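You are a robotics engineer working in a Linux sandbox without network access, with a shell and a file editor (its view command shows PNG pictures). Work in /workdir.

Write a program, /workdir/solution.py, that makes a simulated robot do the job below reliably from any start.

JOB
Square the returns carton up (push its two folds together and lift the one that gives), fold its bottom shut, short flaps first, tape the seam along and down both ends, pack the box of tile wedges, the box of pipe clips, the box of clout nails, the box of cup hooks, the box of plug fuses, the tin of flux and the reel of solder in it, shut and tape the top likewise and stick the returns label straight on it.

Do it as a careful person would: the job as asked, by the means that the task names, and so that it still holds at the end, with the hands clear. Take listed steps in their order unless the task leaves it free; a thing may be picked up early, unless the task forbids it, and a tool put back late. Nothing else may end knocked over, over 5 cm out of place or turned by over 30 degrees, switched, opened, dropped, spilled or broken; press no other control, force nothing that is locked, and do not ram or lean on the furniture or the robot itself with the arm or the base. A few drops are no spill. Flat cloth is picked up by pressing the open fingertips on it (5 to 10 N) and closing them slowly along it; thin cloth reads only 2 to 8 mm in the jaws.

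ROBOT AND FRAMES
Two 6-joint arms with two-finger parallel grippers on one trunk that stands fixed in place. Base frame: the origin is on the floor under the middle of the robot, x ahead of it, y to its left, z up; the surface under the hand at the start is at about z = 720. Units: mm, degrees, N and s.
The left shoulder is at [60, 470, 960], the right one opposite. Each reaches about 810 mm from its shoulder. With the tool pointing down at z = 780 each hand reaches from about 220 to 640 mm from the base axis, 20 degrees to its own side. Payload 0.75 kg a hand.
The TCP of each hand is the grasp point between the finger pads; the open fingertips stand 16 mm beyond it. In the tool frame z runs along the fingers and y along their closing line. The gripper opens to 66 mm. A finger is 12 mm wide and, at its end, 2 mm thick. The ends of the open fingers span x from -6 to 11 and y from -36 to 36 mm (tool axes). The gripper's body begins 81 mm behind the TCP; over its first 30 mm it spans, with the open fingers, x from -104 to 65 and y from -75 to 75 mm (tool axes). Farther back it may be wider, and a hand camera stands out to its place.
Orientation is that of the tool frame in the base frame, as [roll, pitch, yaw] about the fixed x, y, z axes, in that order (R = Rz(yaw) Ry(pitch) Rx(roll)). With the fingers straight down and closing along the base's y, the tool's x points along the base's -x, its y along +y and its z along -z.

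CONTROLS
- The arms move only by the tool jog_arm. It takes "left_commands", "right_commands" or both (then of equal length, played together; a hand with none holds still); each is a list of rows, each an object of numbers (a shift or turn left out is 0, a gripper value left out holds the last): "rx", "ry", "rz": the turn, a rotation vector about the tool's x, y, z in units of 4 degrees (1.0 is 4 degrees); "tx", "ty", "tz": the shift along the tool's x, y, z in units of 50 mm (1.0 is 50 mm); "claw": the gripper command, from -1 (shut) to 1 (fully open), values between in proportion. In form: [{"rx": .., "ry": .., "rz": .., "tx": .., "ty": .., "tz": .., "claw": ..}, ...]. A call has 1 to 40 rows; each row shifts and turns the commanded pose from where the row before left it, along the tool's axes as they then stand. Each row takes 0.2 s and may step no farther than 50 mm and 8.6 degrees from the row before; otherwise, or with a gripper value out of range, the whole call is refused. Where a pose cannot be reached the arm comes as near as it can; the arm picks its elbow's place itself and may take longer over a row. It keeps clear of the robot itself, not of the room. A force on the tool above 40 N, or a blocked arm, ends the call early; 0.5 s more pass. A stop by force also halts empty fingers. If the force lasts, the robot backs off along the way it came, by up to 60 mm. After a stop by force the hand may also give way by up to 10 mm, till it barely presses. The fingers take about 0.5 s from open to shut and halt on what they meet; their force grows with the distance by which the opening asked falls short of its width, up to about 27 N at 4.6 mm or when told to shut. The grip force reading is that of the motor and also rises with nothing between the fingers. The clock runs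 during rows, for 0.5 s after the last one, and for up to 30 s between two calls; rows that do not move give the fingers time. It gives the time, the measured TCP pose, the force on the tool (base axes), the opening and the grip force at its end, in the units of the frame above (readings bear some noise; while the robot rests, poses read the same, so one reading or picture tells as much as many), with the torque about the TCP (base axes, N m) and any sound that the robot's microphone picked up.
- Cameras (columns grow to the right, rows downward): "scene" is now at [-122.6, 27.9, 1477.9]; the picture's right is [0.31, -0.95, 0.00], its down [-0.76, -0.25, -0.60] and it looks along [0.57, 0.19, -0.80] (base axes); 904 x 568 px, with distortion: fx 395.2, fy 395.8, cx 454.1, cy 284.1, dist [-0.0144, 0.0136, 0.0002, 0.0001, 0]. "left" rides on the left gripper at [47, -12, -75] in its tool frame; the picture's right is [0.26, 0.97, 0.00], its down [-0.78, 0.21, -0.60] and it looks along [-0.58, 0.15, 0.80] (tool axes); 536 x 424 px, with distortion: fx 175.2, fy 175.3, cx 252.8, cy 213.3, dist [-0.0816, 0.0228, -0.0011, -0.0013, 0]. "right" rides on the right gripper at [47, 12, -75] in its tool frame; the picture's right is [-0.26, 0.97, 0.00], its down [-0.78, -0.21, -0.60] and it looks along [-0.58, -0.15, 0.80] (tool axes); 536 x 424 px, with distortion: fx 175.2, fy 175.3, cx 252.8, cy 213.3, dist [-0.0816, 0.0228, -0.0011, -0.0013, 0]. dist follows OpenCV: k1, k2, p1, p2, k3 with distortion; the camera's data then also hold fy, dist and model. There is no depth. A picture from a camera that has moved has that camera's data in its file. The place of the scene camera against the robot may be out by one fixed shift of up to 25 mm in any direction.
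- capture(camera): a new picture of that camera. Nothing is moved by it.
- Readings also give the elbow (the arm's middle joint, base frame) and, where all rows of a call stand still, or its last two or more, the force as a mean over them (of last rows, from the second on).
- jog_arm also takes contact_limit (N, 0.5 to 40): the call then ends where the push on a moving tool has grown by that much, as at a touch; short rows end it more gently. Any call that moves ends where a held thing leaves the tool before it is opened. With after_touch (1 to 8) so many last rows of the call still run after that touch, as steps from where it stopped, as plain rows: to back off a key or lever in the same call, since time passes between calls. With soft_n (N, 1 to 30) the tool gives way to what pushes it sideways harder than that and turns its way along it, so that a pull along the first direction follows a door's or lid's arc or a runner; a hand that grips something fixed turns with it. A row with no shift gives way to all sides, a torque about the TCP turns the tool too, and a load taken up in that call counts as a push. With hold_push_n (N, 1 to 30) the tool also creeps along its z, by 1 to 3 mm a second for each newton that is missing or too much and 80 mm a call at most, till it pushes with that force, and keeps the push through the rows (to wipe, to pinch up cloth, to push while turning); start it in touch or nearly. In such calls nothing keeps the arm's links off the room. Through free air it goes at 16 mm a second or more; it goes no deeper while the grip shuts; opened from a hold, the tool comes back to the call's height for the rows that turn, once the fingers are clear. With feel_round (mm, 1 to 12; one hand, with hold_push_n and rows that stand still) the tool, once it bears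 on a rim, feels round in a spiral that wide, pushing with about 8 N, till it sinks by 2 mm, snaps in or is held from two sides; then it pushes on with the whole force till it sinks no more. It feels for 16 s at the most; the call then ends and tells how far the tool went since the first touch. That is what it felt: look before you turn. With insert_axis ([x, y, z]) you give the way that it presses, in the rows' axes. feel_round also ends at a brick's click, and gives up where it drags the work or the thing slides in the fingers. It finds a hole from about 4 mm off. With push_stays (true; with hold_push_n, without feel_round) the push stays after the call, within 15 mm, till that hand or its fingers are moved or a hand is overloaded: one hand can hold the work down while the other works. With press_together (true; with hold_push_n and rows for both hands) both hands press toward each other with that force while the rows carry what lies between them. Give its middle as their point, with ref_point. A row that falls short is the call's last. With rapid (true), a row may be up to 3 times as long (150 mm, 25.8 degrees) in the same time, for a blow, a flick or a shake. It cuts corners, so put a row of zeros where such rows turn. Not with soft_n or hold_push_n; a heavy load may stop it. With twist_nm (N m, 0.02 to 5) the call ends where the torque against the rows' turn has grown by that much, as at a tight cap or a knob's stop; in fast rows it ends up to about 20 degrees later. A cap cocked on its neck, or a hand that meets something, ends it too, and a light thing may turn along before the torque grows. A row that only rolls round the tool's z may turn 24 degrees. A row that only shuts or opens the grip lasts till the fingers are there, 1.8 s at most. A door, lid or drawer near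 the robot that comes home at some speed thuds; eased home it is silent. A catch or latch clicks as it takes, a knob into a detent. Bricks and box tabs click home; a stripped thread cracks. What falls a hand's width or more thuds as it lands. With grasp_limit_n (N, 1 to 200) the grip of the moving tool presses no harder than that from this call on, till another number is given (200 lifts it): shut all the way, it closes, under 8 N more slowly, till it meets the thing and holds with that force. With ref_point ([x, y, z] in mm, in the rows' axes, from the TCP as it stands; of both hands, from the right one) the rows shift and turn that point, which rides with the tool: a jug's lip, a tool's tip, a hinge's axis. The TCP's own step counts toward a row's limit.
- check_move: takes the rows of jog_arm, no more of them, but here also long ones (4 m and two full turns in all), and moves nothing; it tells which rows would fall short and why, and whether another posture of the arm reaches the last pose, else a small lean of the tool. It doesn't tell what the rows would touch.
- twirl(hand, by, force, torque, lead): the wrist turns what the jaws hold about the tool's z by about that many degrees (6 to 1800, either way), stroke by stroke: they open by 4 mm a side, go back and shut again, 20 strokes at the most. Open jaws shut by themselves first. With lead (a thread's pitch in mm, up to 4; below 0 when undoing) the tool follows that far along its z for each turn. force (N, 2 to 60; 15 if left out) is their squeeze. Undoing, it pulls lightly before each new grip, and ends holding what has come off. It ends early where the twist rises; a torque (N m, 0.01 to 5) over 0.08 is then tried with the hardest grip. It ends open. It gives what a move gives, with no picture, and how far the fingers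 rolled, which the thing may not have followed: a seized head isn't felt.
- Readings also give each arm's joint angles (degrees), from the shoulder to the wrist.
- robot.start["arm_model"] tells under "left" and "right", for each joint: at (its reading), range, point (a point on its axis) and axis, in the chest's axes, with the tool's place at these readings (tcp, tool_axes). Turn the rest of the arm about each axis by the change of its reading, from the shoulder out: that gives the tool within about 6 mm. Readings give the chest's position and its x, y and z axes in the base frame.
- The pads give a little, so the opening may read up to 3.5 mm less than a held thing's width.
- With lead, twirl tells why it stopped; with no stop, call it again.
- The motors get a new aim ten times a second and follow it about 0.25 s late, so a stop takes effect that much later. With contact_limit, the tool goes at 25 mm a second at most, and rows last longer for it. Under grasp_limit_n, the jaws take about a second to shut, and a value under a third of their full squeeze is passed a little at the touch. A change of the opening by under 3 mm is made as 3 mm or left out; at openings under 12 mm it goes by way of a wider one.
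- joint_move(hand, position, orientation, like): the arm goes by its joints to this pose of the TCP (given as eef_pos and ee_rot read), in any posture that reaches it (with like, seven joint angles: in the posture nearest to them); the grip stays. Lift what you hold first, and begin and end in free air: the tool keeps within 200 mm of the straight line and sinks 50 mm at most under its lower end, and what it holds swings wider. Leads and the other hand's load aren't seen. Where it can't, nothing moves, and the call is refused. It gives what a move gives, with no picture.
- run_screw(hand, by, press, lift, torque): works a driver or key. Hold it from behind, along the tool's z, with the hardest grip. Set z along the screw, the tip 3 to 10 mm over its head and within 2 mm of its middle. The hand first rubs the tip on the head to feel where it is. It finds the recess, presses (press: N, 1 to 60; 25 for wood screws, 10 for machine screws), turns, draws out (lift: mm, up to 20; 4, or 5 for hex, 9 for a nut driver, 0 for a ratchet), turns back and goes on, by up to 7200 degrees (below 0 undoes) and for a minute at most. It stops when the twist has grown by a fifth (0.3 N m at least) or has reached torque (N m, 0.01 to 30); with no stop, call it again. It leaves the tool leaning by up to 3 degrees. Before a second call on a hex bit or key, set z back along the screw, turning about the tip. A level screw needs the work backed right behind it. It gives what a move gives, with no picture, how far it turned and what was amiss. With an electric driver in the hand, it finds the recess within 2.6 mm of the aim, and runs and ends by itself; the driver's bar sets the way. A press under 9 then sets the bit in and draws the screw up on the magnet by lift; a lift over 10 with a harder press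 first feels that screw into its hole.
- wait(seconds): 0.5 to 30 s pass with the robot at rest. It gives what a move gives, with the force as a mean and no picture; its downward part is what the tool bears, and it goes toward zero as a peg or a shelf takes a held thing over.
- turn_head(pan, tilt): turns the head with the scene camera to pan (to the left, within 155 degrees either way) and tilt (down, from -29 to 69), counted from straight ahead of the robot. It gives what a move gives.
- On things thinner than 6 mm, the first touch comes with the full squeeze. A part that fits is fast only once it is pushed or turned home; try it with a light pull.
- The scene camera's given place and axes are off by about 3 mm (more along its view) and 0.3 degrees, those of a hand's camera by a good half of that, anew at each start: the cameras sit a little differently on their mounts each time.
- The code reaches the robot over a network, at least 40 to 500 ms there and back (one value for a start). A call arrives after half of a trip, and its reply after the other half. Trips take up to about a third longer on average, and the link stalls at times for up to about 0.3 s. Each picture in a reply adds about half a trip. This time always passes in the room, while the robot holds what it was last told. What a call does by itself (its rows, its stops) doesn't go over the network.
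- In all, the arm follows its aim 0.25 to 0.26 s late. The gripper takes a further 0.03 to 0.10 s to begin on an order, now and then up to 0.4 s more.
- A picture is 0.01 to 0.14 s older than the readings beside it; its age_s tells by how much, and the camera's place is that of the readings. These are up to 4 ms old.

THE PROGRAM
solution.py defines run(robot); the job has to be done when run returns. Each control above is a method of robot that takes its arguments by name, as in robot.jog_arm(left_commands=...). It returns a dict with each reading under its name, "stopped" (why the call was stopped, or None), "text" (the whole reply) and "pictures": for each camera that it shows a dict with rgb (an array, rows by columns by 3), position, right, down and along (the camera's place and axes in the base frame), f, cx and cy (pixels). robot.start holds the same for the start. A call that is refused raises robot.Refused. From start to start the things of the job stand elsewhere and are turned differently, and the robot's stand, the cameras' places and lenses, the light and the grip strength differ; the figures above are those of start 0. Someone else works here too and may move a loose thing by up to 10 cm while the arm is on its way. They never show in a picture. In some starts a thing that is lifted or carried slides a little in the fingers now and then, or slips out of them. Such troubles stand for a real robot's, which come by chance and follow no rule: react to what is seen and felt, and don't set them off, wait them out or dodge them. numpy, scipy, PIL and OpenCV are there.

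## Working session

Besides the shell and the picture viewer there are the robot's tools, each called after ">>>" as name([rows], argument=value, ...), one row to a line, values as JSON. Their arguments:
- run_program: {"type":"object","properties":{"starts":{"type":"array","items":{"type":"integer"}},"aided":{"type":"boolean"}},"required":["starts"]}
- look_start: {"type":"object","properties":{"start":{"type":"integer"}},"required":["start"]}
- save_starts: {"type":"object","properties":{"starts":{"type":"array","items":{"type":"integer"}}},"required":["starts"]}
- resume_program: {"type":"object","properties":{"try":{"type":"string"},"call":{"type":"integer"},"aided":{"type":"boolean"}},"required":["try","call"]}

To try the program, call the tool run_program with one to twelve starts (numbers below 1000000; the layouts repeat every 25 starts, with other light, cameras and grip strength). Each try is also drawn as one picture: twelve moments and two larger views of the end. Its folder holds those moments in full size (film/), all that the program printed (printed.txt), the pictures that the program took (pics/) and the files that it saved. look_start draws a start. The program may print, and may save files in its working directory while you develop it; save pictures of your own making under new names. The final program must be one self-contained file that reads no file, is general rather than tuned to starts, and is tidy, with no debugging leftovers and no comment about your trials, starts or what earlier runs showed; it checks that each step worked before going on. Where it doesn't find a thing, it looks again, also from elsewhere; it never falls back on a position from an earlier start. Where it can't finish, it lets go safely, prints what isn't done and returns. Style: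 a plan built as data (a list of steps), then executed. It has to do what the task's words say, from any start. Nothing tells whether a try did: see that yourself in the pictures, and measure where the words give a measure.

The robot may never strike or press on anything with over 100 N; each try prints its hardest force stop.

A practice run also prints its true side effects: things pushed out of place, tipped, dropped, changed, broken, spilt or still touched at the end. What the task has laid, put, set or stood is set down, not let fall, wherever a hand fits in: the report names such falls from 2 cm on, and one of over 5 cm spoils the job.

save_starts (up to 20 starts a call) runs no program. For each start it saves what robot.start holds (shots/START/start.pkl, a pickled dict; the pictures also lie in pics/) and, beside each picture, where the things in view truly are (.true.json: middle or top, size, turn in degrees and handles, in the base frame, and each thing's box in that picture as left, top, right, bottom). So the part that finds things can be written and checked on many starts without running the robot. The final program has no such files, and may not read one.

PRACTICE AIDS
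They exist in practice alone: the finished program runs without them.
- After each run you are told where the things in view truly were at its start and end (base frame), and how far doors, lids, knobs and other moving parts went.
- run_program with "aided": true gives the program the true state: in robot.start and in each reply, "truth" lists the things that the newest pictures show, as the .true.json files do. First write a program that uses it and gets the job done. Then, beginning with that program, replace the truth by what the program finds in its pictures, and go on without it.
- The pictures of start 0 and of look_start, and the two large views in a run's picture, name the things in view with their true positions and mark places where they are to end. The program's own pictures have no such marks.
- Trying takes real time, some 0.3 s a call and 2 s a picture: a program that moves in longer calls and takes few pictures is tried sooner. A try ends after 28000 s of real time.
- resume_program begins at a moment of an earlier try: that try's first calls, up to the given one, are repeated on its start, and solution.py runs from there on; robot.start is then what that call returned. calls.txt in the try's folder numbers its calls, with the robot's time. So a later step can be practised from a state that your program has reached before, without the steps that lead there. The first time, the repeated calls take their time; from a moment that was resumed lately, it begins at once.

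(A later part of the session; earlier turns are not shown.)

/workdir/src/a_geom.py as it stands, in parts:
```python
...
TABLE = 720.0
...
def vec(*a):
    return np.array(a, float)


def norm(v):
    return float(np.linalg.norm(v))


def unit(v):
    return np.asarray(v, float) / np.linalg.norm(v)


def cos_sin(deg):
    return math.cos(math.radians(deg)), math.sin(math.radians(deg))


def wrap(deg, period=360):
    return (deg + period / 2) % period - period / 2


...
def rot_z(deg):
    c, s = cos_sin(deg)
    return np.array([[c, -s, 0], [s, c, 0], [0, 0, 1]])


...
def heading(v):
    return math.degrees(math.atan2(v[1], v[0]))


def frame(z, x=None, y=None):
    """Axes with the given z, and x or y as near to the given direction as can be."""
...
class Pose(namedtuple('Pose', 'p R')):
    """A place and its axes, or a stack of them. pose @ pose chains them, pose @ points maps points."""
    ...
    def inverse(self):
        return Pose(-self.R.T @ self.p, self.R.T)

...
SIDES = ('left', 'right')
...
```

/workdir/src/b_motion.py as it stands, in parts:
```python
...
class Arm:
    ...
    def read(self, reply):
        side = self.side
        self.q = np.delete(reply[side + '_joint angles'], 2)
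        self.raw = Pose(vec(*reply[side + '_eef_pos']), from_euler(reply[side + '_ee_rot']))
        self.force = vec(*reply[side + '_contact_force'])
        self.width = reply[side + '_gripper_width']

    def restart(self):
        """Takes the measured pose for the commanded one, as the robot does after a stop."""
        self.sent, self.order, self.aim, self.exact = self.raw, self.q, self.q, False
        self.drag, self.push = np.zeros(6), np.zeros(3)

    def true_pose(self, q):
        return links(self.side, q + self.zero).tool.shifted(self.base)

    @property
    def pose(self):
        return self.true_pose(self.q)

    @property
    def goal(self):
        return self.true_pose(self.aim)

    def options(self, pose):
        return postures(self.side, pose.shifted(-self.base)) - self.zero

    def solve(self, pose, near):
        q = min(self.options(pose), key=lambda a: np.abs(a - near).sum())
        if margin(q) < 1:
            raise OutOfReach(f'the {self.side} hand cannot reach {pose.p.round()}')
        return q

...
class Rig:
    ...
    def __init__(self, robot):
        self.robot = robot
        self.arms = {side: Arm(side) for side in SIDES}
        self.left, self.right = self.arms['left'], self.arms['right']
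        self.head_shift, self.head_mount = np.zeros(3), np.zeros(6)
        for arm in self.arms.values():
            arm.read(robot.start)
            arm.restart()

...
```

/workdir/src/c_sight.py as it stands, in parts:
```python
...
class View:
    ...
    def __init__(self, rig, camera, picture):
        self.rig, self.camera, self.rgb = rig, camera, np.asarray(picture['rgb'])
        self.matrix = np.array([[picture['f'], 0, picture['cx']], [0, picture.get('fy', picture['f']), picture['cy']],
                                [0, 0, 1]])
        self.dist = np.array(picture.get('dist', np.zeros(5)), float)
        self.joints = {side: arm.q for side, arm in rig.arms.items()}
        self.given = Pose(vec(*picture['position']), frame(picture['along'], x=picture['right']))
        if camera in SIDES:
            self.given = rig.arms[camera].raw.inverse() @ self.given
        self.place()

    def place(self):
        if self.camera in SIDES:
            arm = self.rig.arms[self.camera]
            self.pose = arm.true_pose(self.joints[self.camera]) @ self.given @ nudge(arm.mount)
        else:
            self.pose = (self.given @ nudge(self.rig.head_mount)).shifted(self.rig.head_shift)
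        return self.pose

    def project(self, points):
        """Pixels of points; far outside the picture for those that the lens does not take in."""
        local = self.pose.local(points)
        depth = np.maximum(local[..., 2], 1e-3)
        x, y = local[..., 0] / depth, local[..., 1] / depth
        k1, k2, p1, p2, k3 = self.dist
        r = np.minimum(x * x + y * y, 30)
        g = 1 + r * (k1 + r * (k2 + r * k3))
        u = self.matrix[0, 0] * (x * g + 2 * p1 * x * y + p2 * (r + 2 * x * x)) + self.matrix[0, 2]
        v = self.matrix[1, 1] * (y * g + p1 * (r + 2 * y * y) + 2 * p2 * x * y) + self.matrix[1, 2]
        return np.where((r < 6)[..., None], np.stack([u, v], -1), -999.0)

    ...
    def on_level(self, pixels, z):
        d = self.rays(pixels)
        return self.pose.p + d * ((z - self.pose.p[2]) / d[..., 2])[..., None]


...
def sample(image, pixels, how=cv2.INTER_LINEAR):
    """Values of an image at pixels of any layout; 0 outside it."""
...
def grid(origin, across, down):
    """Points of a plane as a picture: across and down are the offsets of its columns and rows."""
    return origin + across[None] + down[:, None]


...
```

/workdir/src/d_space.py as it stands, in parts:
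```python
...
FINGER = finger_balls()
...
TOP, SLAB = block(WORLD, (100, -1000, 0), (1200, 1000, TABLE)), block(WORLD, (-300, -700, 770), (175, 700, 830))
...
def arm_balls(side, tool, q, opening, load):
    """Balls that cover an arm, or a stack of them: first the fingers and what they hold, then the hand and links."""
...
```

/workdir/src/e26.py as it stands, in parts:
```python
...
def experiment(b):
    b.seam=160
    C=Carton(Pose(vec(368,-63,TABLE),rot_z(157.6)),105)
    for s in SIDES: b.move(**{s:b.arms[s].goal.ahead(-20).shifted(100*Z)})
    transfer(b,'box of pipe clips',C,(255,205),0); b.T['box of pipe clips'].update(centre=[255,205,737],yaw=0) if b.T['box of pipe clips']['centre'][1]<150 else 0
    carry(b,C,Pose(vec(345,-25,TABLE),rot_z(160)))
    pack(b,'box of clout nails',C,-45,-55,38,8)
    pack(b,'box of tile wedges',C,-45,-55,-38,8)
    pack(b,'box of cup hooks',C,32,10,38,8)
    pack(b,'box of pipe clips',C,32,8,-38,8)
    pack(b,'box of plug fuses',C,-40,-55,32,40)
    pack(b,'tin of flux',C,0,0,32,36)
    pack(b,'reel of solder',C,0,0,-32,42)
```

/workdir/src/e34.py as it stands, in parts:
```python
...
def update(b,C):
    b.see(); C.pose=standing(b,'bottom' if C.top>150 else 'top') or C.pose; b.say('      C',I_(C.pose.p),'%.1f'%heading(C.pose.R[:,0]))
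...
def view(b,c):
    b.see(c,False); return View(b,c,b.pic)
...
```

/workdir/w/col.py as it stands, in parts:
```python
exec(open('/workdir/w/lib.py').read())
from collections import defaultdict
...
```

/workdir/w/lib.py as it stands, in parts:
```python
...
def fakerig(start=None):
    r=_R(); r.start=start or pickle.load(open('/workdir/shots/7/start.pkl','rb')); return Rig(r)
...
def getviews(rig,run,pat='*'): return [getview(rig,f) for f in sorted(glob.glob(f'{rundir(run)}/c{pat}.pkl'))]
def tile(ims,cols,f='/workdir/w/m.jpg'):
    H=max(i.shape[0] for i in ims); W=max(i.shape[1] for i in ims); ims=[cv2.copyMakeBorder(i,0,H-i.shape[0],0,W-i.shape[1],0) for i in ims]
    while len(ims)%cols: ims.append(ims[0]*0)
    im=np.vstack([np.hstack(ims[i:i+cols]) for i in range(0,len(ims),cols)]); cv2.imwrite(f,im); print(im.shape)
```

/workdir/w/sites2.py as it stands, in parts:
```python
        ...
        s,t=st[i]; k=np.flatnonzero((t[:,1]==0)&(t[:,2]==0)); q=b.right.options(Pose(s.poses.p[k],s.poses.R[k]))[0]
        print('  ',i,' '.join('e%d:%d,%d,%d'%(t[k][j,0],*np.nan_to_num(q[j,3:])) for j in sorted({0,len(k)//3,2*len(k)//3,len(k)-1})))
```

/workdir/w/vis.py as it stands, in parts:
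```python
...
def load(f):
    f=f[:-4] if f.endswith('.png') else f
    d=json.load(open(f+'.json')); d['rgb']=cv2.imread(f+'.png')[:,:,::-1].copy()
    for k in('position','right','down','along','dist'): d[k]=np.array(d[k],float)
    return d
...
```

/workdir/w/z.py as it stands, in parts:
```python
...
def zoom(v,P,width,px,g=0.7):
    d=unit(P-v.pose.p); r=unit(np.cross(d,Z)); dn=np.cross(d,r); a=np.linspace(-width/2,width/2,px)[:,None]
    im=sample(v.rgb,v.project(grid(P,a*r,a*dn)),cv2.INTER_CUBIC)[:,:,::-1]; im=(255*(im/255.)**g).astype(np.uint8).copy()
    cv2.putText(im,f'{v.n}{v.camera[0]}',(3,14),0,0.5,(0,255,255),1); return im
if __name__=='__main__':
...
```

```bash
cd /workdir; cat > src/f_looks.py <<'E'


# ---------------------------------------------------------------- what things look like

# A paint is a hue (log red and log blue over green), and ranges of its strength and of its log brightness,
# all against the colour of the table.
Paint = namedtuple('Paint', 'red blue weakest strongest darkest lightest')
PAINTS = {
    'table': Paint(0, 0, 0, 0, -0.45, 0.1), 'white': Paint(0, 0, 0, 0, 0.12, 0.9), 'dark': Paint(0, 0.05, 0, 1, -3, -0.7),
    'card': Paint(0.2, -0.29, 0.7, 2, -2.2, 0.1), 'tape': Paint(0.4, -0.62, 0.3, 1.3, -1.8, 0.3),
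    'yellow': Paint(0.18, -1, 0.5, 1.4, -1.6, 0), 'blue': Paint(-0.54, 0.52, 0.45, 1.6, -1.9, 0),
    'orange': Paint(0.62, -0.55, 0.6, 1.5, -1.7, 0), 'green': Paint(-0.6, -0.2, 0.4, 1.6, -1.9, 0),
    'purple': Paint(0.23, 0.55, 0.45, 1.5, -2, 0), 'red': Paint(1, -0.03, 0.3, 1.4, -1.8, 0.2),
    'tin': Paint(0, 0, 0, 0, -1.2, 0.2)}
Part = namedtuple('Part', 'paint points facing', defaults=(None,))


def cuboid(xs, ys, zs):
    return np.array(list(itertools.product(xs, ys, zs)), float)


def drum(x, y, radius, zs):
    return np.array([[x + radius * c, y + radius * s, z] for c, s in map(cos_sin, range(0, 360, 20)) for z in zs])


def corners(box):
    return box.pose @ (cuboid((-1, 1), (-1, 1), (-1, 1)) * box.half)


def box_parts(size, paint):
    """A small box: coloured ends, and white faces with a dark band along them."""
    x, y, z = size[0] / 2, size[1] / 2, size[2]
    parts, ends = [Part(paint, cuboid((-x, x), (-y, y), (0, z)))], (1 - x, x - 1)
    for coat, share in (('white', 0.94), ('dark', 0.36)):
        parts.append(Part(coat, cuboid(ends, (-share * y, share * y), (z,)), Z))
        parts += [Part(coat, cuboid(ends, (s * y,), (z * (1 - share) / 2, z * (1 + share) / 2)), s * Y) for s in (1, -1)]
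    return parts


def tin_parts(size):
    radius, top = size[0] / 2, size[2]
    return [Part('red', drum(0, 0, radius, (0, top - 6))), Part('tin', drum(0, 0, radius, (top - 6, top))),
            Part(None, drum(0, 0, 18, (top,)), Z), Part('red', drum(0, 0, 9, (top,)), Z)]


def reel_parts(size):
    radius, top = size[0] / 2, size[2]
    return [Part('dark', drum(0, 0, radius, (0, 2))), Part('tin', drum(0, 0, radius - 3, (2, top - 2))),
            Part('dark', drum(0, 0, radius, (top - 2, top))), Part(None, drum(0, 0, 20, (top,)), Z),
            Part('tin', drum(0, 0, 8, (top,)), Z)]


# The gun lies on its side; its axes start on the table under the handle, with x toward the nose.
GUN_LIFT = 29.0
GUN_PARTS = [Part('red', cuboid((-60, 68), (-11, 11), (14, 44))), Part('dark', drum(235, -34, 12, (4, 54))),
             Part('tape', drum(133, 25, 54, (4, 54))), Part('red', drum(133, 25, 37, (55,)), Z)]
# The label's axes start under its middle, with x toward the feeder that it stands out from.
LABEL_LIFT = 75.0
LABEL_PARTS = [Part('dark', cuboid((-33, 85), (-60, 60), (0, LABEL_LIFT))),
               Part('white', cuboid((-57, 57), (-38, 38), (LABEL_LIFT,)), Z),
               Part(None, cuboid((-48, 50), (-32, 32), (LABEL_LIFT,)), Z)]


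def tube_parts(angle):
    """The carton lying open-ended on its front wall, with its side walls raised by an angle toward -y."""
    c, s = cos_sin(angle)
    ring = np.array([(122, 2), (-122, 2), (-122 - 170 * c, 6 + 170 * s), (122 - 170 * c, 6 + 170 * s)])
    return [Part('card', np.array([(x, y, z + dz) for x in (-reach, reach) for y, z in (ring[i - 1], ring[i]) for dz in (-2, 2)]))
            for i, reach in enumerate((133, 137, 133, 137))]
E
cat > src/g_eyes.py <<'E'


# ---------------------------------------------------------------- finding things

TABLE_GRID = grid(vec(300, -420, TABLE), np.arange(0, 750, 8)[:, None] * Y, np.arange(0, 380, 8)[:, None] * X)


def table_colour(views):
    colours = np.concatenate([sample(view.rgb, view.project(TABLE_GRID)).reshape(-1, 3) for view in views]).astype(float)
    grey = colours[colours.max(1) < 1.4 * colours.min(1)]
    return np.median(grey[grey[:, 1] > 0.55 * np.percentile(grey[:, 1], 90)], 0)


def unhidden(view):
    """Which pixels of a picture show neither the arms nor the robot's slab."""
    height, width = view.rgb.shape[:2]
    ground = view.on_level(np.mgrid[2:width:4, 2:height:4].T, SLAB.pose.p[2] + SLAB.half[2])
    free = (ground[..., 0] > SLAB.pose.p[0] + SLAB.half[0] + 4) | (view.pose.p[0] > 175)
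    free = cv2.resize(free.astype(np.uint8), (width, height), interpolation=cv2.INTER_NEAREST)
    for side, (centres, radii) in view.arms.items():
        local = view.pose.local(centres)
        sizes = view.matrix[0, 0] * (radii + 4) * np.linalg.norm(local, axis=1) / np.maximum(local[:, 2], 1) ** 2
        some = slice(2 * len(FINGER) if side == view.camera else None)
        for pixel, size in zip(view.project(centres)[some], sizes[some]):
            if pixel[0] > -999 and size < 200:
                cv2.circle(free, pixel.round().astype(int).tolist(), round(size), 0, -1)
    if view.camera in SIDES:
        free[int(0.8 * height):] = 0
    return free


class Samples:
    """The colours that a picture shows at some points."""

    def __init__(self, view, points):
        if view.free is None:
            view.free = unhidden(view)
        pixels = view.project(points)
        self.seen = sample(view.free, pixels, cv2.INTER_NEAREST).astype(np.float32)
        red, green, blue = np.moveaxis(np.log((sample(view.rgb, pixels) + np.float32(4)) / np.float32(view.white + 4)), -1, 0)
        self.red, self.blue, self.light = red - green, blue - green, (red + green + blue) / 3
        self.plain = np.maximum(self.likeness('table'), 0.5)

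    def likeness(self, name):
        paint = PAINTS[name]
        strength = (self.red * paint.red + self.blue * paint.blue) / (paint.red ** 2 + paint.blue ** 2 + 1e-9)
        strength = np.clip(strength, paint.weakest, paint.strongest)
        spread = 0.07 + 0.15 * np.hypot(self.red, self.blue) + 0.04 * np.maximum(-self.light, 0)
        off = np.hypot(self.red - strength * paint.red, self.blue - strength * paint.blue) / spread
        shade = (self.light - np.clip(self.light, paint.darkest, paint.lightest)) / 0.2
        return np.exp(-off ** 2 - shade ** 2)

    def evidence(self, name):
        """From 1 where the paint shows to -1 where something else does; 0 where nothing can be told."""
        if name is None:
            return 0 * self.seen
        if name in ('white', 'tin'):
            return self.seen * np.maximum(2 * (self.likeness(name) - self.plain), -1)
        return self.seen * (2 * self.likeness(name) - 1)


class Patch:
    """A picture redrawn as seen straight toward a spot, to hold drawings of a thing against."""

    def __init__(self, view, centre, radius, size):
        self.pose = Pose(view.pose.p, frame(centre - view.pose.p, x=view.pose.R[:, 0] + 0.01))
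        span = min(radius / norm(centre - view.pose.p), 1.4)
        ticks = np.linspace(-span, span, size)[:, None] * 100
        self.samples = Samples(view, grid(self.pose @ (100 * Z), ticks * self.pose.R[:, 0], ticks * self.pose.R[:, 1]))
        self.size, self.scale = size, (size - 1) / 2 / span
        self.names, self.maps = [None], self.samples.evidence(None).reshape(1, -1)

    def draw(self, parts, pose):
        canvas, eye = np.zeros((self.size, self.size), np.uint8), pose.local(self.pose.p)
        local = (self.pose.inverse() @ pose) @ np.concatenate([part.points for part in parts])
        pixels = (16 * (self.scale * local[:, :2] / np.maximum(local[:, 2:], 10) + (self.size - 1) / 2)).astype(np.int32)
        for paint, points, facing in parts:
            outline, pixels = pixels[:len(points)], pixels[len(points):]
            if paint not in self.names:
                self.names.append(paint)
                self.maps = np.vstack([self.maps, self.samples.evidence(paint).ravel()])
            if facing is None or (eye - points[0]) @ facing > 0:
                cv2.fillConvexPoly(canvas, cv2.convexHull(outline), self.names.index(paint), shift=4)
        return canvas.ravel()

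    def judge(self, parts, pose):
        """The evidence for a drawing, and how many of its pixels are in view and in all."""
        canvas = self.draw(parts, pose)
        inside = np.flatnonzero(canvas)
        return vec(self.maps[canvas[inside], inside].sum(), self.samples.seen.ravel()[inside].sum(), len(inside))


Fit = namedtuple('Fit', 'pose shape quality seen')


def on_table(x, y, yaw):
    return Pose(vec(x, y, TABLE), rot_z(yaw))


def yaw_of(pose):
    return heading(pose.R[:, 0])


def fit(parts_of, views, pose, shape=(), slack=12, size=150):
    """The pose on the table near a given one, and the shape numbers, at which a thing's drawing suits the pictures best."""
    points = pose @ np.concatenate([part.points for part in parts_of(*shape)])
    centre = (points.min(0) + points.max(0)) / 2
    radius = np.linalg.norm(points - centre, axis=1).max()
    patches = [Patch(view, centre, 1.1 * radius + 2 * slack, size) for view in views]

    def judge(x):
        return sum(patch.judge(parts_of(*x[3:]), on_table(*x[:3])) for patch in patches)

    x = vec(*pose.p[:2], yaw_of(pose), *shape)
    for step in (slack, slack / 3):
        simplex = x + step * np.vstack([0 * x, np.diag([1, 1, 60 / radius] + [0.5] * len(shape))])
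        x = optimize.minimize(lambda v: -judge(v)[0], x, method='Nelder-Mead',
                              options={'initial_simplex': simplex, 'xatol': 0.25, 'fatol': 1e9}).x
    evidence, seen, total = judge(x)
    return Fit(on_table(*x[:3]), tuple(x[3:]), evidence / max(seen, 1), seen / max(total, 1))


def top_view(parts):
    """Spots of a thing as seen from above, and of the table round it: paint, x, y and height."""
    tops = [(part, cv2.convexHull(part.points[:, :2].astype(np.float32))) for part in parts
            if part.facing is None or part.facing[2] > 0]
    points = np.concatenate([part.points for part in parts])[:, :2]
    low, high = points.min(0), points.max(0)
    pitch = math.sqrt(np.prod(high - low) / 70)
    spots = []
    for x, y in itertools.product(*(np.linspace(a - 1.5 * pitch, b + 1.5 * pitch, round((b - a) / pitch) + 4)
                                    for a, b in zip(low, high))):
        depths = [cv2.pointPolygonTest(hull, (x, y), True) for _, hull in tops]
        over = [part for (part, _), depth in zip(tops, depths) if depth >= 0]
        if over and over[-1].paint:
            spots.append((over[-1].paint, x, y, over[-1].points[:, 2].max()))
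        elif not over and -2 * pitch < max(depths) < -0.9 * pitch:
            spots.append(('table', x, y, 0))
    return spots


def search(parts, views, low, high, yaws, count):
    """The poses between two corners of the table at which a thing's top fits the pictures best."""
    spots, cell = top_view(parts), 4
    border = math.ceil(max(math.hypot(x, y) for _, x, y, _ in spots) / cell)
    rows, columns = (math.ceil((b - a) / cell) for a, b in zip(low, high))
    plane = grid(vec(*low, TABLE), cell * np.arange(-border, columns + border)[:, None] * Y,
                 cell * np.arange(-border, rows + border)[:, None] * X)
    maps = {}
    for height in {spot[3] for spot in spots}:
        samples = [Samples(view, plane + height * Z) for view in views]
        for paint in {spot[0] for spot in spots if spot[3] == height}:
            mean = sum(s.evidence(paint) for s in samples) / (0.5 + sum(s.seen for s in samples))
            maps[paint, height] = cv2.blur(mean, (2, 2)) * (0.25 if paint == 'table' else 1)
    scores = np.zeros((len(yaws), rows, columns), np.float32)
    for score, yaw in zip(scores, yaws):
        for paint, x, y, height in spots:
            i, j = border + np.round(rot_z(yaw)[:2, :2] @ (x, y) / cell).astype(int)
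            score += maps[paint, height][i:i + rows, j:j + columns]
    best = scores.max(0)
    peaks = sorted(np.argwhere(best == ndimage.maximum_filter(best, 13)).tolist(), key=lambda at: -best[at[0], at[1]])
    return [on_table(low[0] + cell * i, low[1] + cell * j, yaws[scores[:, i, j].argmax()]) for i, j in peaks[:count]]


def best_views(views, point, count):
    """The pictures that show a point most closely."""
    def detail(view):
        around = point + cuboid((-25, 25), (-25, 25), (0,))
        steep = -unit(point - view.pose.p)[2]
        return Samples(view, around).seen.mean() ** 2 * steep * view.matrix[0, 0] / norm(point - view.pose.p)

    return sorted(views, key=detail)[-count:]
E
python3 - <<'E'
s=open('/workdir/src/c_sight.py').read()
s=s.replace("""        self.joints = {side: arm.q for side, arm in rig.arms.items()}
""","""        self.joints = {side: arm.q for side, arm in rig.arms.items()}
        self.hands = {side: (arm.width, arm.load) for side, arm in rig.arms.items()}
        self.free = None
""")
s=s.replace("""    def project(self, points):""","""    @property
    def white(self):
        return self.rig.whites[self.camera]

    @property
    def arms(self):
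        return {side: arm_balls(side, self.rig.arms[side].true_pose(q), q, *self.hands[side]) for side, q in self.joints.items()}

    def project(self, points):""")
open('/workdir/src/c_sight.py','w').write(s)
s=open('/workdir/src/b_motion.py').read()
s=s.replace("self.head_shift, self.head_mount = np.zeros(3), np.zeros(6)","self.head_shift, self.head_mount, self.whites = np.zeros(3), np.zeros(6), {}")
open('/workdir/src/b_motion.py','w').write(s)
E
cat > w/surv.py <<'E'
exec(open('/workdir/w/lib.py').read())
import time
GOODS={'box of tile wedges':box_parts((75,50,36),'yellow'),'box of pipe clips':box_parts((75,48,34),'blue'),'box of clout nails':box_parts((70,45,32),'orange'),'box of cup hooks':box_parts((70,45,28),'green'),'box of plug fuses':box_parts((60,40,22),'purple'),'tin of flux':tin_parts((52,52,34)),'reel of solder':reel_parts((52,52,28))}
RUNS=[d for d in sorted(glob.glob('/workdir/runs/05[03]_*')) if len(glob.glob(d+'/*scene.pkl'))>2]
def survey(d):
    g=fakerig(); V=getviews(g,d); SS=[v for v in V if v.camera=='scene']; T={}
    for v in V[::-1]: T.update(v.truth)
    x=pickle.load(open(glob.glob(f'{d}/c{SS[1].n:03d}*')[0],'rb'))['cal']; g.left.zero,g.left.base,g.left.mount,g.right.zero,g.right.base,g.right.mount,g.head_shift,g.head_mount=x
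    for v in V: v.place()
    for c in('scene','left','right'): g.whites[c]=table_colour([v for v in V if v.camera==c and v.n<SS[1].n])
    return g,[v for v in V if v.n<SS[1].n],SS[1],[v for v in V if v.n>SS[1].n and v.camera!='scene'],T
def tp(T,n):
    t=T[n]
    return on_table(*t['handles'][0][:2],t['yaw']) if 'gun' in n else on_table(*t['centre'][:2],t['yaw']+90*n.startswith('returns'))
def err(F,P,per=180): return '%d,%d,%d'%(*np.round(F.pose.p-P.p)[:2],round(wrap(yaw_of(F.pose)-yaw_of(P),per)))
def show(v,parts,pose,radius,px=200):
    pts=pose@np.concatenate([p.points for p in parts]); c=(pts.min(0)+pts.max(0))/2; P=Patch(v,c,radius,px); span=(px-1)/2/P.scale; t=np.linspace(-span,span,px)[:,None]*100
    im=sample(v.rgb,v.project(grid(P.pose@(100*Z),t*P.pose.R[:,0],t*P.pose.R[:,1])),cv2.INTER_CUBIC)[:,:,::-1]; im=(255*(im/255.)**.7).astype(np.uint8); im[P.samples.seen==0]//=np.array([1,1,3],np.uint8)
    L=P.draw(parts,pose).reshape(px,px); e=(L!=np.roll(L,1,0))|(L!=np.roll(L,1,1)); im[e]=im[e]//2+np.array([0,127,0],np.uint8); cv2.putText(im,f'{v.n}{v.camera[0]}',(3,14),0,0.4,(0,255,255),1); return im
E
cat > w/t1.py <<'E'
exec(open('/workdir/w/surv.py').read())
g,C,S,H,T=survey(RUNS[0]); ims=[]
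for n,parts,r in(('red tape gun',GUN_PARTS,190),('returns label',LABEL_PARTS,120),('returns carton',tube_parts(2),280)):
    P=tp(T,n)
    for v in [S]+best_views(C+H,P@(100*('gun' in n),0,30),4)[::-1][:3]: ims.append(show(v,parts,P,r,300))
tile(ims,4)
E
python3 w/t1.py
```

```text
(900, 1200, 3)
```

View /workdir/w/m.jpg

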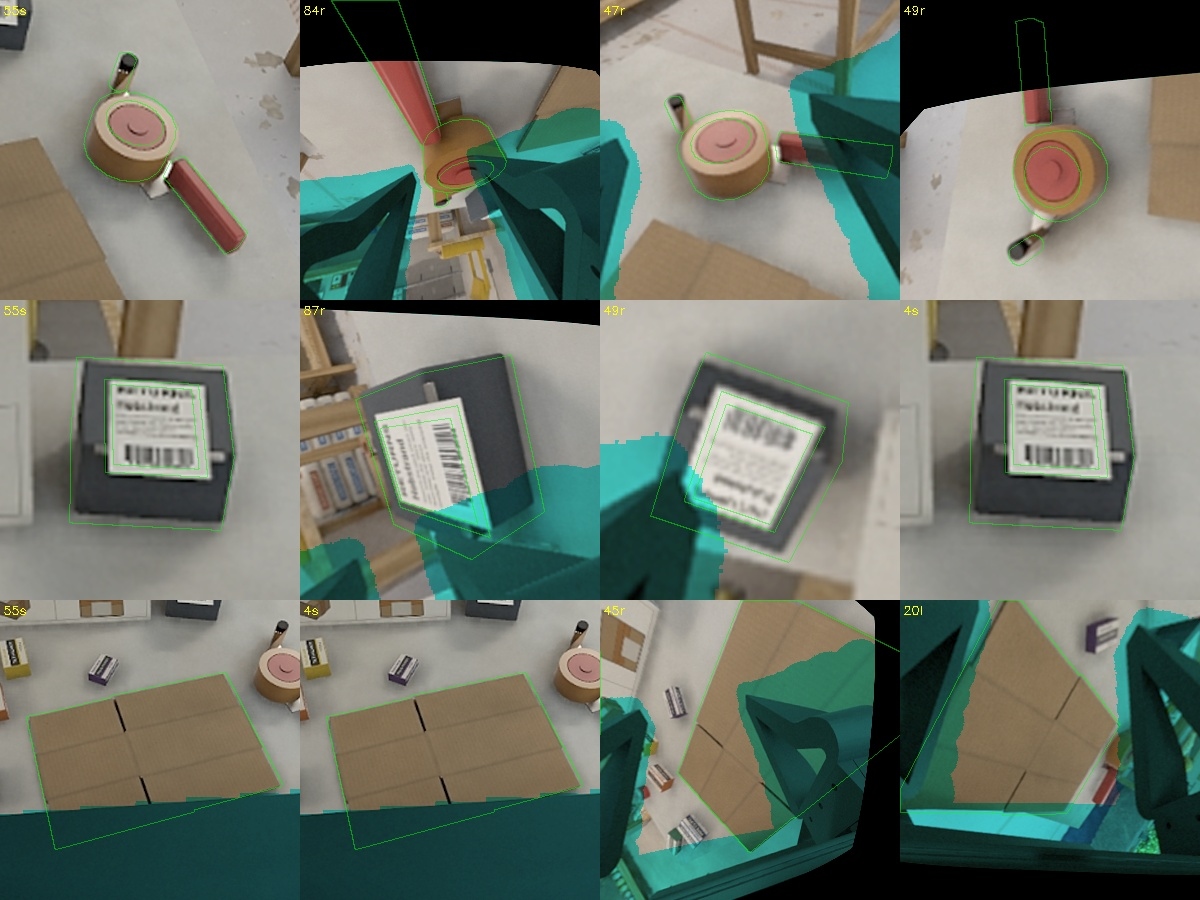

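```bash
cd /workdir; cat > w/t1.py <<'E'
exec(open('/workdir/w/surv.py').read())
def feeder(a,b,w,h,dz): return [Part('dark', cuboid((a,b), (-w,w), (0,h))),Part('white', cuboid((-57, 57), (-38, 38), (75+dz,)), Z),Part(None, cuboid((-48, 50), (-32, 32), (75+dz,)), Z)]
def gun(u0,u1,w,z0,z1,R,r,x,y): return [Part('red', cuboid((u0, u1), (-w, w), (z0,z1))), Part('dark', drum(235, -34, 12, (4, 54))),Part('tape', drum(x, y, R, (4, 54))), Part('red', drum(x, y, r, (55,)), Z)]
def flat(a,b,c): return [Part('card',cuboid((-a,a),(-b,c),(0,13)))]
def dims(f,x0,n,r):
    J=[]
    for g,C,S,H,T in D:
        P=tp(T,n); pts=P@np.concatenate([p.points for p in f(*x0)]); c=pts.mean(0); J.append([[Patch(v,c,r,200) for v in [S]+best_views(C[1:],c,3)],P])
    x=vec(*x0)
    for it in range(3):
        for j,(g,C,S,H,T) in zip(J,D):
            j[1]=fit(lambda:f(*x),[S]+best_views(C[1:],j[1].p,3),j[1],slack=5).pose
        x=optimize.minimize(lambda v:-sum(p.judge(f(*v),P)[0] for ps,P in J for p in ps),x,method='Nelder-Mead',options={'initial_simplex':x+3*np.vstack([0*x,np.eye(len(x))]),'xatol':.2,'fatol':1e9,'maxfev':300}).x
    print(n,x,'mean local offset',np.mean([tp(d[4],n).local(j[1].p) for j,d in zip(J,D)],0))
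D=[survey(d) for d in RUNS]
dims(feeder,(-33,85,58,75,0),'returns label',130); dims(gun,(-60,68,11,14,44,54,37,133,25),'red tape gun',190); dims(flat,(136,292,122),'returns carton',280)
E
time python3 w/t1.py
```

```text
returns label [-23.4   81.39  57.85  73.36   1.94] mean local offset [ 0.77 -0.63  0.  ]
red tape gun [-57.78  68.1   10.47  15.95  44.07  53.22  36.73 129.77  25.15] mean local offset [ 1.1  -0.45  0.  ]
returns carton [134.29 287.57 114.77] mean local offset [-0.41 -0.91  0.  ]
real	0m18.205s
user	0m17.555s
sys	0m0.859s
```

```bash
cd /workdir; cat > w/t2.py <<'E'
exec(open('/workdir/w/surv.py').read())
for d in RUNS:
    g,C,S,H,T=survey(d); t0=time.process_time(); out=[]; V=[S]+C[1:]
    for n,parts in GOODS.items():
        cand=search(parts,[v for v in V if v.camera!='right'],(190,-150),(760,500),range(0,180,15) if 'box' in n else [0],8)
        F=sorted([fit(lambda:parts,best_views(V,P.p+20*Z,3),P,slack=6,size=60) for P in cand],key=lambda f:-f.quality); P=tp(T,n)
        nxt=next((f for f in F if norm(f.pose.p-F[0].pose.p)>30))
        out.append(f"{err(F[0],P,180 if 'box' in n else 1)} q{F[0].quality:.2f}/{nxt.quality:.2f}")
    print(d[-7:],' | '.join(out),round(time.process_time()-t0))
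E
time python3 w/t2.py
```

```text
_start0 -534,247,12 q0.00/0.00 | -242,170,11 q0.00/0.00 | -431,199,30 q0.00/0.00 | -283,121,-11 q0.00/0.00 | -532,469,80 q0.00/0.00 | 2,-1,0 q0.30/0.00 | 1,-2,0 q0.55/0.44 2
start12 -496,235,46 q0.00/0.00 | -521,195,37 q0.00/0.00 | -435,115,-74 q0.00/0.00 | -278,175,-55 q0.00/0.00 | -623,249,-65 q0.00/0.00 | -1,1,0 q0.31/0.00 | -3,0,0 q0.56/0.48 2
start16 -472,237,-23 q0.00/0.00 | -439,103,-55 q0.00/0.00 | -558,84,10 q0.00/0.00 | -357,74,32 q0.00/0.00 | -643,312,81 q0.00/0.00 | 29,152,0 q0.13/0.00 | 41,-534,0 q0.53/0.48 2
start18 -617,117,15 q0.00/0.00 | -274,100,55 q0.00/0.00 | -365,-31,-8 q0.00/0.00 | -470,52,21 q0.00/0.00 | -532,26,90 q0.00/0.00 | -505,381,0 q0.00/0.00 | 1,5,0 q0.48/0.37 2
start19 -527,227,-17 q0.00/0.00 | -257,296,66 q0.00/0.00 | -374,146,-52 q0.00/0.00 | -318,214,-73 q0.00/0.00 | -336,304,39 q0.00/0.00 | 6,1,0 q0.28/0.00 | 6,0,0 q0.48/0.48 2
start21 -464,53,10 q0.00/0.00 | -280,106,20 q0.00/0.00 | -324,18,-42 q0.00/0.00 | -232,38,11 q0.00/0.00 | -608,279,36 q0.00/0.00 | 5,-9,0 q0.31/0.00 | 3,-8,0 q0.58/0.58 2
start23 -305,16,-40 q0.00/0.00 | -239,123,61 q0.00/0.00 | -312,184,28 q0.00/0.00 | -549,190,16 q0.00/0.00 | -484,246,-38 q0.00/0.00 | -49,-163,0 q0.03/0.00 | 49,-268,0 q0.67/0.45 3
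_start3 -407,332,-39 q0.00/0.00 | -267,348,-17 q0.00/0.00 | -419,159,1 q0.00/0.00 | -279,170,89 q0.00/0.00 | -487,170,48 q0.00/0.00 | 37,-208,0 q0.32/0.00 | 0,-1,0 q0.49/0.00 2
start30 -589,374,-19 q0.00/0.00 | -294,250,-7 q0.00/0.00 | -560,108,-79 q0.00/0.00 | -319,163,48 q0.00/0.00 | -470,327,14 q0.00/0.00 | 3,2,0 q0.24/0.10 | 2,2,0 q0.58/0.44 2
real	0m21.163s
user	0m21.096s
sys	0m0.320s
```

```bash
cd /workdir; cat >> w/surv.py <<'E'
def evid(v,parts,pose,radius,px=200):
    pts=pose@np.concatenate([p.points for p in parts]); c=(pts.min(0)+pts.max(0))/2; P=Patch(v,c,radius,px); L=P.draw(parts,pose); e=P.maps[L,np.arange(len(L))].reshape(px,px)
    return (255*np.dstack([0*e,np.maximum(e,0),np.maximum(-e,0)])).astype(np.uint8)
E
cat > w/t1.py <<'E'
exec(open('/workdir/w/surv.py').read())
g,C,S,H,T=survey(RUNS[0]); ims=[]
for vs in([S],H):
  a=[];b=[]
  for n,parts in GOODS.items():
    P=tp(T,n); v=best_views(vs,P.p+20*Z,1)[0]; a.append(show(v,parts,P,60,160)); b.append(evid(v,parts,P,60,160))
  ims+=a+b
tile(ims,7)
E
python3 w/t1.py
```

```text
(640, 1120, 3)
```

View /workdir/w/m.jpg

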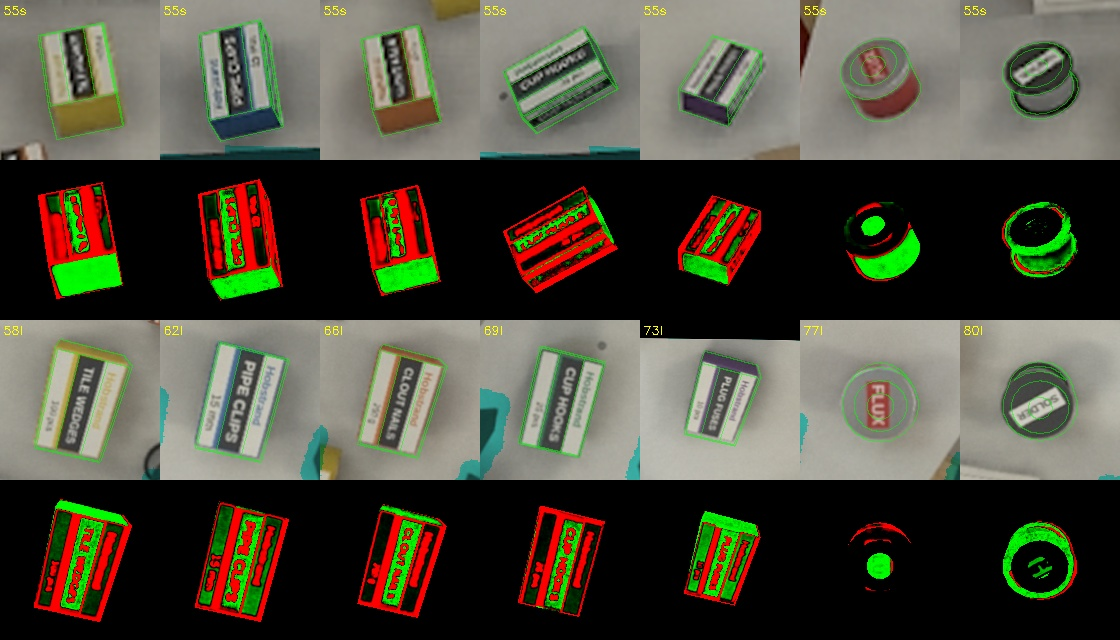

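```bash
cd /workdir; python3 - <<'E'
s=open('src/f_looks.py').read()
s=s.replace("'white': Paint(0, 0, 0, 0, 0.12, 0.9), 'dark': Paint(0, 0.05, 0, 1, -3, -0.7),","'dark': Paint(0, 0.05, 0, 1, -3, -0.65),")
s=s.replace(""",
    'tin': Paint(0, 0, 0, 0, -1.2, 0.2)}""","}")
a=s.index('def box_parts'); b=s.index('# The gun lies')
s=s[:a]+'''def plate(length, width, z):
    return cuboid((-length / 2, length / 2), (-width / 2, width / 2), (z,))


def box_parts(size, paint):
    """A small box: coloured ends, printed sides and a white top with a dark band along it."""
    length, width, top = size
    ends = (-length / 2, length / 2)
    return [Part(paint, cuboid(ends, (-width / 2, width / 2), (0, top))),
            *(Part('dim', cuboid(ends, (s * width / 2,), (0, top)), s * Y) for s in (1, -1)),
            Part(None, plate(length, width, top), Z), Part('pale', plate(length - 4, width - 4, top), Z),
            Part(None, plate(length, 0.52 * width, top), Z), Part('dim', plate(length, 0.4 * width, top), Z)]


def tin_parts(size, paint):
    radius, top = size[0] / 2, size[2]
    return [Part(paint, drum(0, 0, radius, (0, top - 6))), Part(None, drum(0, 0, radius, (top - 6, top))),
            Part(paint, plate(33, 17, top), Z)]


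def reel_parts(size, paint):
    radius, top = size[0] / 2, size[2]
    return [Part(paint, drum(0, 0, radius, (0, 2))), Part(None, drum(0, 0, radius - 3, (2, top - 2))),
            Part(paint, drum(0, 0, radius, (top - 2, top))), Part('pale', plate(38, 14, top), Z)]


'''+s[b:]
s=s.replace("cuboid((-60, 68), (-11, 11), (14, 44))","cuboid((-58, 68), (-11, 11), (14, 44))").replace("drum(133, 25, 54, (4, 54))","drum(131, 25, 54, (4, 54))").replace("drum(133, 25, 37, (55,))","drum(131, 25, 37, (55,))")
a=s.index('LABEL_PARTS'); b=s.index('def tube_parts')
s=s[:a]+'''LABEL_PARTS = [Part('dark', cuboid((-25, 83), (-59, 59), (0, LABEL_LIFT - 1))), Part('pale', plate(114, 76, LABEL_LIFT), Z),
               Part(None, plate(100, 64, LABEL_LIFT), Z)]


'''+s[b:]
open('src/f_looks.py','w').write(s)
s=open('src/g_eyes.py').read()
s=s.replace("        self.plain = np.maximum(self.likeness('table'), 0.5)\n","")
s=s.replace("""        if name in ('white', 'tin'):
            return self.seen * np.maximum(2 * (self.likeness(name) - self.plain), -1)
""","""        if name in ('pale', 'dim'):
            shade = np.clip((-0.2 - self.light) / 0.45, -1, 1)
            return self.seen * (shade if name == 'dim' else -0.4 - shade)
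""")
open('src/g_eyes.py','w').write(s)
s=open('w/surv.py').read().replace("tin_parts((52,52,34))","tin_parts((52,52,34),'red')").replace("reel_parts((52,52,28))","reel_parts((52,52,28),'dark')")
open('w/surv.py','w').write(s)
E
sed -i "s/range(0,180,15) if 'box' in n else \[0\],8/range(0,180,15),10/" w/t2.py; time python3 w/t2.py
```

```text
_start0 2,-2,1 q0.58/0.49 | -1,-1,-1 q0.43/0.32 | 261,-377,56 q0.56/0.55 | 0,0,0 q0.53/0.35 | -1,-2,-1 q0.51/0.35 | 2,-1,0 q0.74/0.00 | 1,-2,0 q0.56/0.41 5
start12 -3,1,0 q0.50/0.44 | -97,44,-63 q0.53/0.47 | -2,1,-1 q0.55/0.55 | -1,1,-1 q0.55/0.54 | -1,2,0 q0.59/0.47 | -2,1,0 q0.71/0.00 | -554,202,0 q0.73/0.47 5
start16 5,-1,0 q0.60/0.45 | 5,-99,6 q0.56/0.49 | -113,-168,3 q0.53/0.53 | 2,2,0 q0.60/0.45 | 7,0,0 q0.58/0.37 | 5,1,0 q0.67/0.00 | 5,4,0 q0.33/0.00 5
start18 2,5,1 q0.55/0.54 | -1,5,0 q0.59/0.48 | -85,-118,-84 q0.59/0.38 | -183,-67,10 q0.57/0.45 | 1,7,1 q0.57/0.43 | 3,5,0 q0.68/0.00 | 164,-501,0 q0.57/0.55 3
start19 -337,128,40 q0.65/0.54 | -57,189,-60 q0.60/0.52 | -242,148,-61 q0.63/0.59 | 93,11,47 q0.63/0.61 | 69,100,82 q0.60/0.56 | 5,1,0 q0.75/0.00 | -413,75,0 q0.57/0.43 2
start21 6,-7,-1 q0.55/0.44 | 5,-4,-1 q0.47/0.47 | 5,-4,0 q0.49/0.45 | 3,-1,1 q0.42/0.37 | 3,-9,-2 q0.58/0.38 | 4,-9,0 q0.78/0.00 | 3,-8,0 q0.58/0.49 2
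start23 7,0,-1 q0.55/0.37 | 103,-31,-35 q0.42/0.42 | 6,-3,-1 q0.56/0.35 | -211,-7,-11 q0.55/0.49 | -108,2,86 q0.53/0.53 | 6,-4,0 q0.77/0.00 | 44,-271,0 q0.46/0.33 2
_start3 2,0,0 q0.57/0.30 | 0,0,-1 q0.49/0.29 | 1,1,-1 q0.49/0.39 | -1,0,-1 q0.54/0.43 | 1,0,0 q0.59/0.43 | 0,-1,0 q0.70/0.00 | -1,-1,0 q0.53/0.00 2
start30 4,5,-1 q0.54/0.33 | 0,1,-1 q0.48/0.39 | 2,2,0 q0.63/0.48 | 2,3,1 q0.56/0.49 | 5,2,0 q0.61/0.52 | 3,2,0 q0.71/0.00 | -434,-90,0 q0.61/0.57 2
real	0m30.451s
user	0m30.113s
sys	0m0.596s
```

```bash
cd /workdir; python3 - <<'E'
s=open('src/g_eyes.py').read()
a=s.index('    def judge(self'); b=s.index('Fit = namedtuple')
s=s[:a]+'''    def judge(self, parts, pose):
        """The evidence for a drawing, and how many of its pixels are in view, paint by paint."""
        canvas = self.draw(parts, pose)
        inside = np.flatnonzero(canvas)
        paints = canvas[inside]
        return np.array([np.bincount(paints, weights, len(self.names))[1:]
                         for weights in (self.maps[paints, inside], self.samples.seen.ravel()[inside], None)])


'''+s[b:]
s=s.replace("lambda v: -judge(v)[0], x","lambda v: -judge(v)[0].sum(), x")
s=s.replace("evidence / max(seen, 1), seen / max(total, 1))","(evidence / (seen + 0.01 * seen.sum() + 1)).min(), seen.sum() / (total.sum() + 1))")
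s=s.replace("else -0.4 - shade)","else -0.2 - shade)")
open('src/g_eyes.py','w').write(s)
E
sed -i "s/best_views(V,P.p+20\*Z,3)/best_views(V,P.p+20*Z,4)/; s/q{F\[0\].quality:.2f}/{'' if norm(F[0].pose.p-P.p)<20 else 'BAD'}#{np.argmin([norm(c.p-P.p) for c in cand])} q{F[0].quality:.2f}/" w/t2.py; time python3 w/t2.py
```

```text
_start0 2,-2,0 #0 q0.43/-0.13 | 0,0,0 #2 q0.28/0.00 | 2,-1,-1 #0 q0.40/-0.31 | 0,1,-1 #1 q0.20/-0.85 | 0,-2,-3 #0 q0.43/-0.50 | 1,-1,0 #0 q0.71/0.00 | 1,-2,0 #0 q0.15/0.00 6
start12 273,36,89 BAD#0 q0.00/-0.14 | 0,0,0 #1 q0.38/0.00 | -2,1,-1 #1 q0.32/-0.17 | -1,0,-1 #1 q0.37/-0.21 | -1,2,1 #0 q0.39/-0.31 | -2,0,0 #0 q0.72/0.00 | -3,0,0 #0 q0.13/0.00 6
start16 5,-1,0 #1 q0.13/-0.35 | 3,2,-1 #3 q0.22/-0.72 | 4,4,0 #1 q0.20/-0.43 | 2,1,0 #0 q0.31/-0.22 | 7,1,0 #0 q0.34/-0.57 | 5,1,0 #0 q0.66/0.00 | -556,165,0 BAD#0 q0.00/0.00 6
start18 2,5,0 #0 q0.38/-0.34 | -1,5,0 #0 q0.32/-0.82 | 1,6,-3 #2 q0.09/-0.67 | 0,4,0 #0 q0.33/-0.70 | 0,6,1 #0 q0.34/-0.65 | 2,5,0 #0 q0.60/0.00 | 173,-499,0 BAD#0 q0.19/0.06 3
start19 8,0,-1 #0 q0.52/-0.20 | 3,1,1 #4 q0.26/-0.65 | 7,2,1 #4 q0.41/-0.84 | 6,1,0 #0 q0.43/-0.68 | 5,-1,-1 #1 q0.33/-0.41 | 5,1,0 #0 q0.49/0.00 | 7,0,0 #0 q0.02/0.00 3
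start21 6,-7,-1 #0 q0.47/-0.57 | 4,-3,-1 #1 q0.20/-0.29 | 5,-3,-1 #3 q0.25/-0.81 | 4,-2,0 #5 q0.27/-0.49 | 3,-9,-1 #0 q0.45/-0.84 | 4,-9,0 #0 q0.76/0.00 | 3,-8,0 #0 q0.14/0.00 4
start23 7,1,-1 #4 q0.45/-0.39 | 3,-1,-2 #1 q0.21/-0.56 | 6,-2,-1 #1 q-0.08/-0.72 | 5,-6,-1 #0 q0.50/-0.59 | 6,-2,0 #0 q0.49/-0.61 | 7,-5,0 #0 q0.74/0.00 | 3,-4,0 #0 q0.26/0.00 4
_start3 1,0,-1 #0 q0.42/-0.39 | 0,0,-1 #2 q0.41/-0.87 | 1,1,-1 #0 q0.37/-0.70 | -1,1,-1 #1 q0.30/-0.89 | 1,0,-1 #0 q0.48/-0.83 | 0,-1,0 #0 q0.67/0.00 | 0,-1,0 #0 q0.08/0.00 3
start30 4,5,-1 #3 q0.32/-0.71 | 2,4,1 #1 q0.23/-0.75 | 3,2,0 #0 q0.34/-0.74 | 2,3,0 #1 q0.41/-0.73 | 5,1,-1 #1 q0.34/-0.54 | 3,2,0 #0 q0.68/0.00 | 2,2,0 #0 q0.05/0.00 3
real	0m38.891s
user	0m38.467s
sys	0m0.659s
```

```bash
cd /workdir; python3 - <<'E'
s=open('src/g_eyes.py').read()
s=s.replace("(shade if name == 'dim' else -0.2 - shade)","(shade if name == 'dim' else -shade)")
open('src/g_eyes.py','w').write(s)
s=open('src/f_looks.py').read()
s=s.replace("""    return [Part(paint, drum(0, 0, radius, (0, 2))), Part(None""","""    return [Part('table', drum(0, 0, radius + 14, (0,))), Part(None, drum(0, 0, radius + 8, (0,))),
            Part(paint, drum(0, 0, radius, (0, 2))), Part(None""")
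open('src/f_looks.py','w').write(s)
E
cat > w/t3.py <<'E'
exec(open('/workdir/w/surv.py').read())
def lift(parts): return lambda dz:[p._replace(points=p.points+dz*Z) for p in parts]
for d in RUNS:
    g,C,S,H,T=survey(d); V=[S]+C[1:]; out=[]; dz=[]; hv=[]; sv=[]
    for n,parts in list(GOODS.items())+[('red tape gun',GUN_PARTS),('returns label',LABEL_PARTS)]:
        P=tp(T,n); c=P@(100*('gun' in n),0,20); side='left' if n in GOODS else 'right'
        F=fit(lift(parts),best_views([v for v in C+H if v.camera==side],c,7),P,(0,),slack=6,size=110); dz.append(F.shape[0])
        F=fit(lambda:parts,best_views(V,c,4),P,slack=6,size=110)
        h=fit(lambda:parts,best_views([v for v in H if v.camera==side],c,1),F.pose,slack=6); s=fit(lambda:parts,[S],F.pose,slack=6)
        hv.append(err(h,F.pose,180 if 'flux' not in n and 'sold' not in n else 1)); sv.append(err(s,F.pose,180 if 'flux' not in n and 'sold' not in n else 1)); out.append(err(F,P))
    P=tp(T,'returns carton'); k=[err(fit(lambda:tube_parts(2),vs,P,slack=8,size=260),P) for vs in([S],best_views([v for v in C if v.camera=='left'],P@(0,-80,0),4),best_views([v for v in C if v.camera=='right'],P@(0,-80,0),4))]
    print(d[-7:],'dz',np.round(dz).astype(int),'gun,label',out[-2:],'carton S,L,R',k); print('    hover',*hv); print('    scene',*sv)
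E
time python3 w/t3.py
```

```text
_start0 dz [-1  1  0 -1 -1 -1 -2 -2 -2] gun,label ['-4,-1,0', '-2,-3,0'] carton S,L,R ['-4,-1,0', '-2,-4,0', '-3,0,0']
    hover -1,0,0 -2,-3,1 0,0,0 2,-5,-1 0,1,1 -1,0,0 0,0,0 1,1,0 -2,0,-1
    scene -1,-1,-1 0,-1,1 0,0,-1 2,-4,0 0,-1,0 0,0,0 0,0,0 0,0,0 0,0,-1
start12 dz [ 1  0  1  0  1  0  1 -2  0] gun,label ['-2,2,1', '-3,3,2'] carton S,L,R ['-2,0,0', '-2,-2,0', '-1,3,-1']
    hover 1,-2,1 0,0,0 -2,-1,0 0,-1,0 1,0,0 -1,0,0 0,0,0 2,-1,0 1,-2,-1
    scene 0,1,2 0,1,0 0,0,0 0,1,0 1,1,0 0,0,0 0,0,0 -2,0,0 -1,-2,1
start16 dz [6 5 5 4 6 4 4 1 3] gun,label ['10,-1,1', '7,0,1'] carton S,L,R ['7,-1,0', '2,-5,1', '5,2,0']
    hover -2,-1,0 -2,-1,0 -2,-3,-1 -1,-1,0 0,-5,1 -2,-1,0 -2,-4,0 4,0,0 3,0,0
    scene 1,2,0 2,1,1 2,0,-1 2,1,-1 0,1,1 1,1,0 2,-1,0 1,-2,0 2,-2,-1
start18 dz [ 2  2  2  3  2  3  3 -1  3] gun,label ['6,0,2', '4,5,1'] carton S,L,R ['3,3,1', '1,0,1', '3,5,1']
    hover -1,0,0 -1,0,0 -2,-2,3 -3,0,-1 -2,0,0 2,2,0 0,1,0 3,2,0 3,-1,0
    scene 2,1,-1 1,0,-1 -1,-1,2 0,0,0 1,0,0 1,1,0 0,0,0 1,1,-1 2,-2,0
start19 dz [3 2 3 4 3 3 4 3 2] gun,label ['3,0,0', '6,-1,-1'] carton S,L,R ['4,-1,-1', '3,-5,-1', '1,1,0']
    hover -1,1,-1 1,-1,0 -1,-3,0 0,0,0 -2,0,1 -1,-2,0 0,-3,0 7,3,1 -1,-1,1
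    scene 2,2,0 1,0,1 1,1,0 2,1,0 1,1,1 1,0,0 2,0,0 1,-1,0 0,-2,1
start21 dz [0 2 2 0 1 1 1 0 2] gun,label ['-5,-5,0', '-2,-9,0'] carton S,L,R ['-3,-5,-1', '-2,-10,-1', '-4,-3,-1']
    hover 0,1,0 -1,1,0 0,-2,-1 1,-3,-1 0,0,0 0,1,0 0,1,0 4,0,0 1,0,-2
    scene 0,0,0 0,0,0 0,0,0 0,-3,0 0,1,1 0,0,0 0,0,0 0,-1,0 -1,-2,-1
start23 dz [1 1 2 2 2 2 2 1 3] gun,label ['-4,-3,1', '-1,-4,1'] carton S,L,R ['3,-4,-1', '0,-8,-1', '1,-1,-1']
    hover -1,-4,-1 1,-1,1 1,-1,1 1,0,0 -2,-2,0 -1,-1,0 1,-3,0 2,4,-1 0,-1,-2
    scene 1,-1,0 2,-1,1 0,1,1 2,2,-1 1,1,1 1,1,0 2,0,0 1,2,-1 0,-1,-1
_start3 dz [1 1 1 1 1 0 1 1 1] gun,label ['-1,-1,1', '1,-1,0'] carton S,L,R ['-1,-2,0', '1,-4,0', '-2,2,-1']
    hover 0,-1,0 1,0,1 -1,-2,0 0,-1,0 0,-1,0 -1,0,0 -2,-1,0 3,3,0 0,1,0
    scene 0,1,1 1,-1,0 1,0,0 0,0,1 0,0,0 0,0,0 0,0,0 -1,1,-1 -1,0,0
start30 dz [ 2  2  2  2  2  0  0 -2  0] gun,label ['3,4,0', '4,3,0'] carton S,L,R ['4,0,-1', '0,-2,0', '3,3,-1']
    hover 8,12,11 0,0,0 -2,1,0 -1,0,0 0,-1,0 0,0,0 0,0,0 1,0,1 0,0,-1
    scene 1,0,1 1,0,1 0,2,0 0,1,0 1,0,0 0,0,0 0,0,0 0,-2,1 0,-1,0
real	0m31.118s
user	0m30.924s
sys	0m0.480s
```

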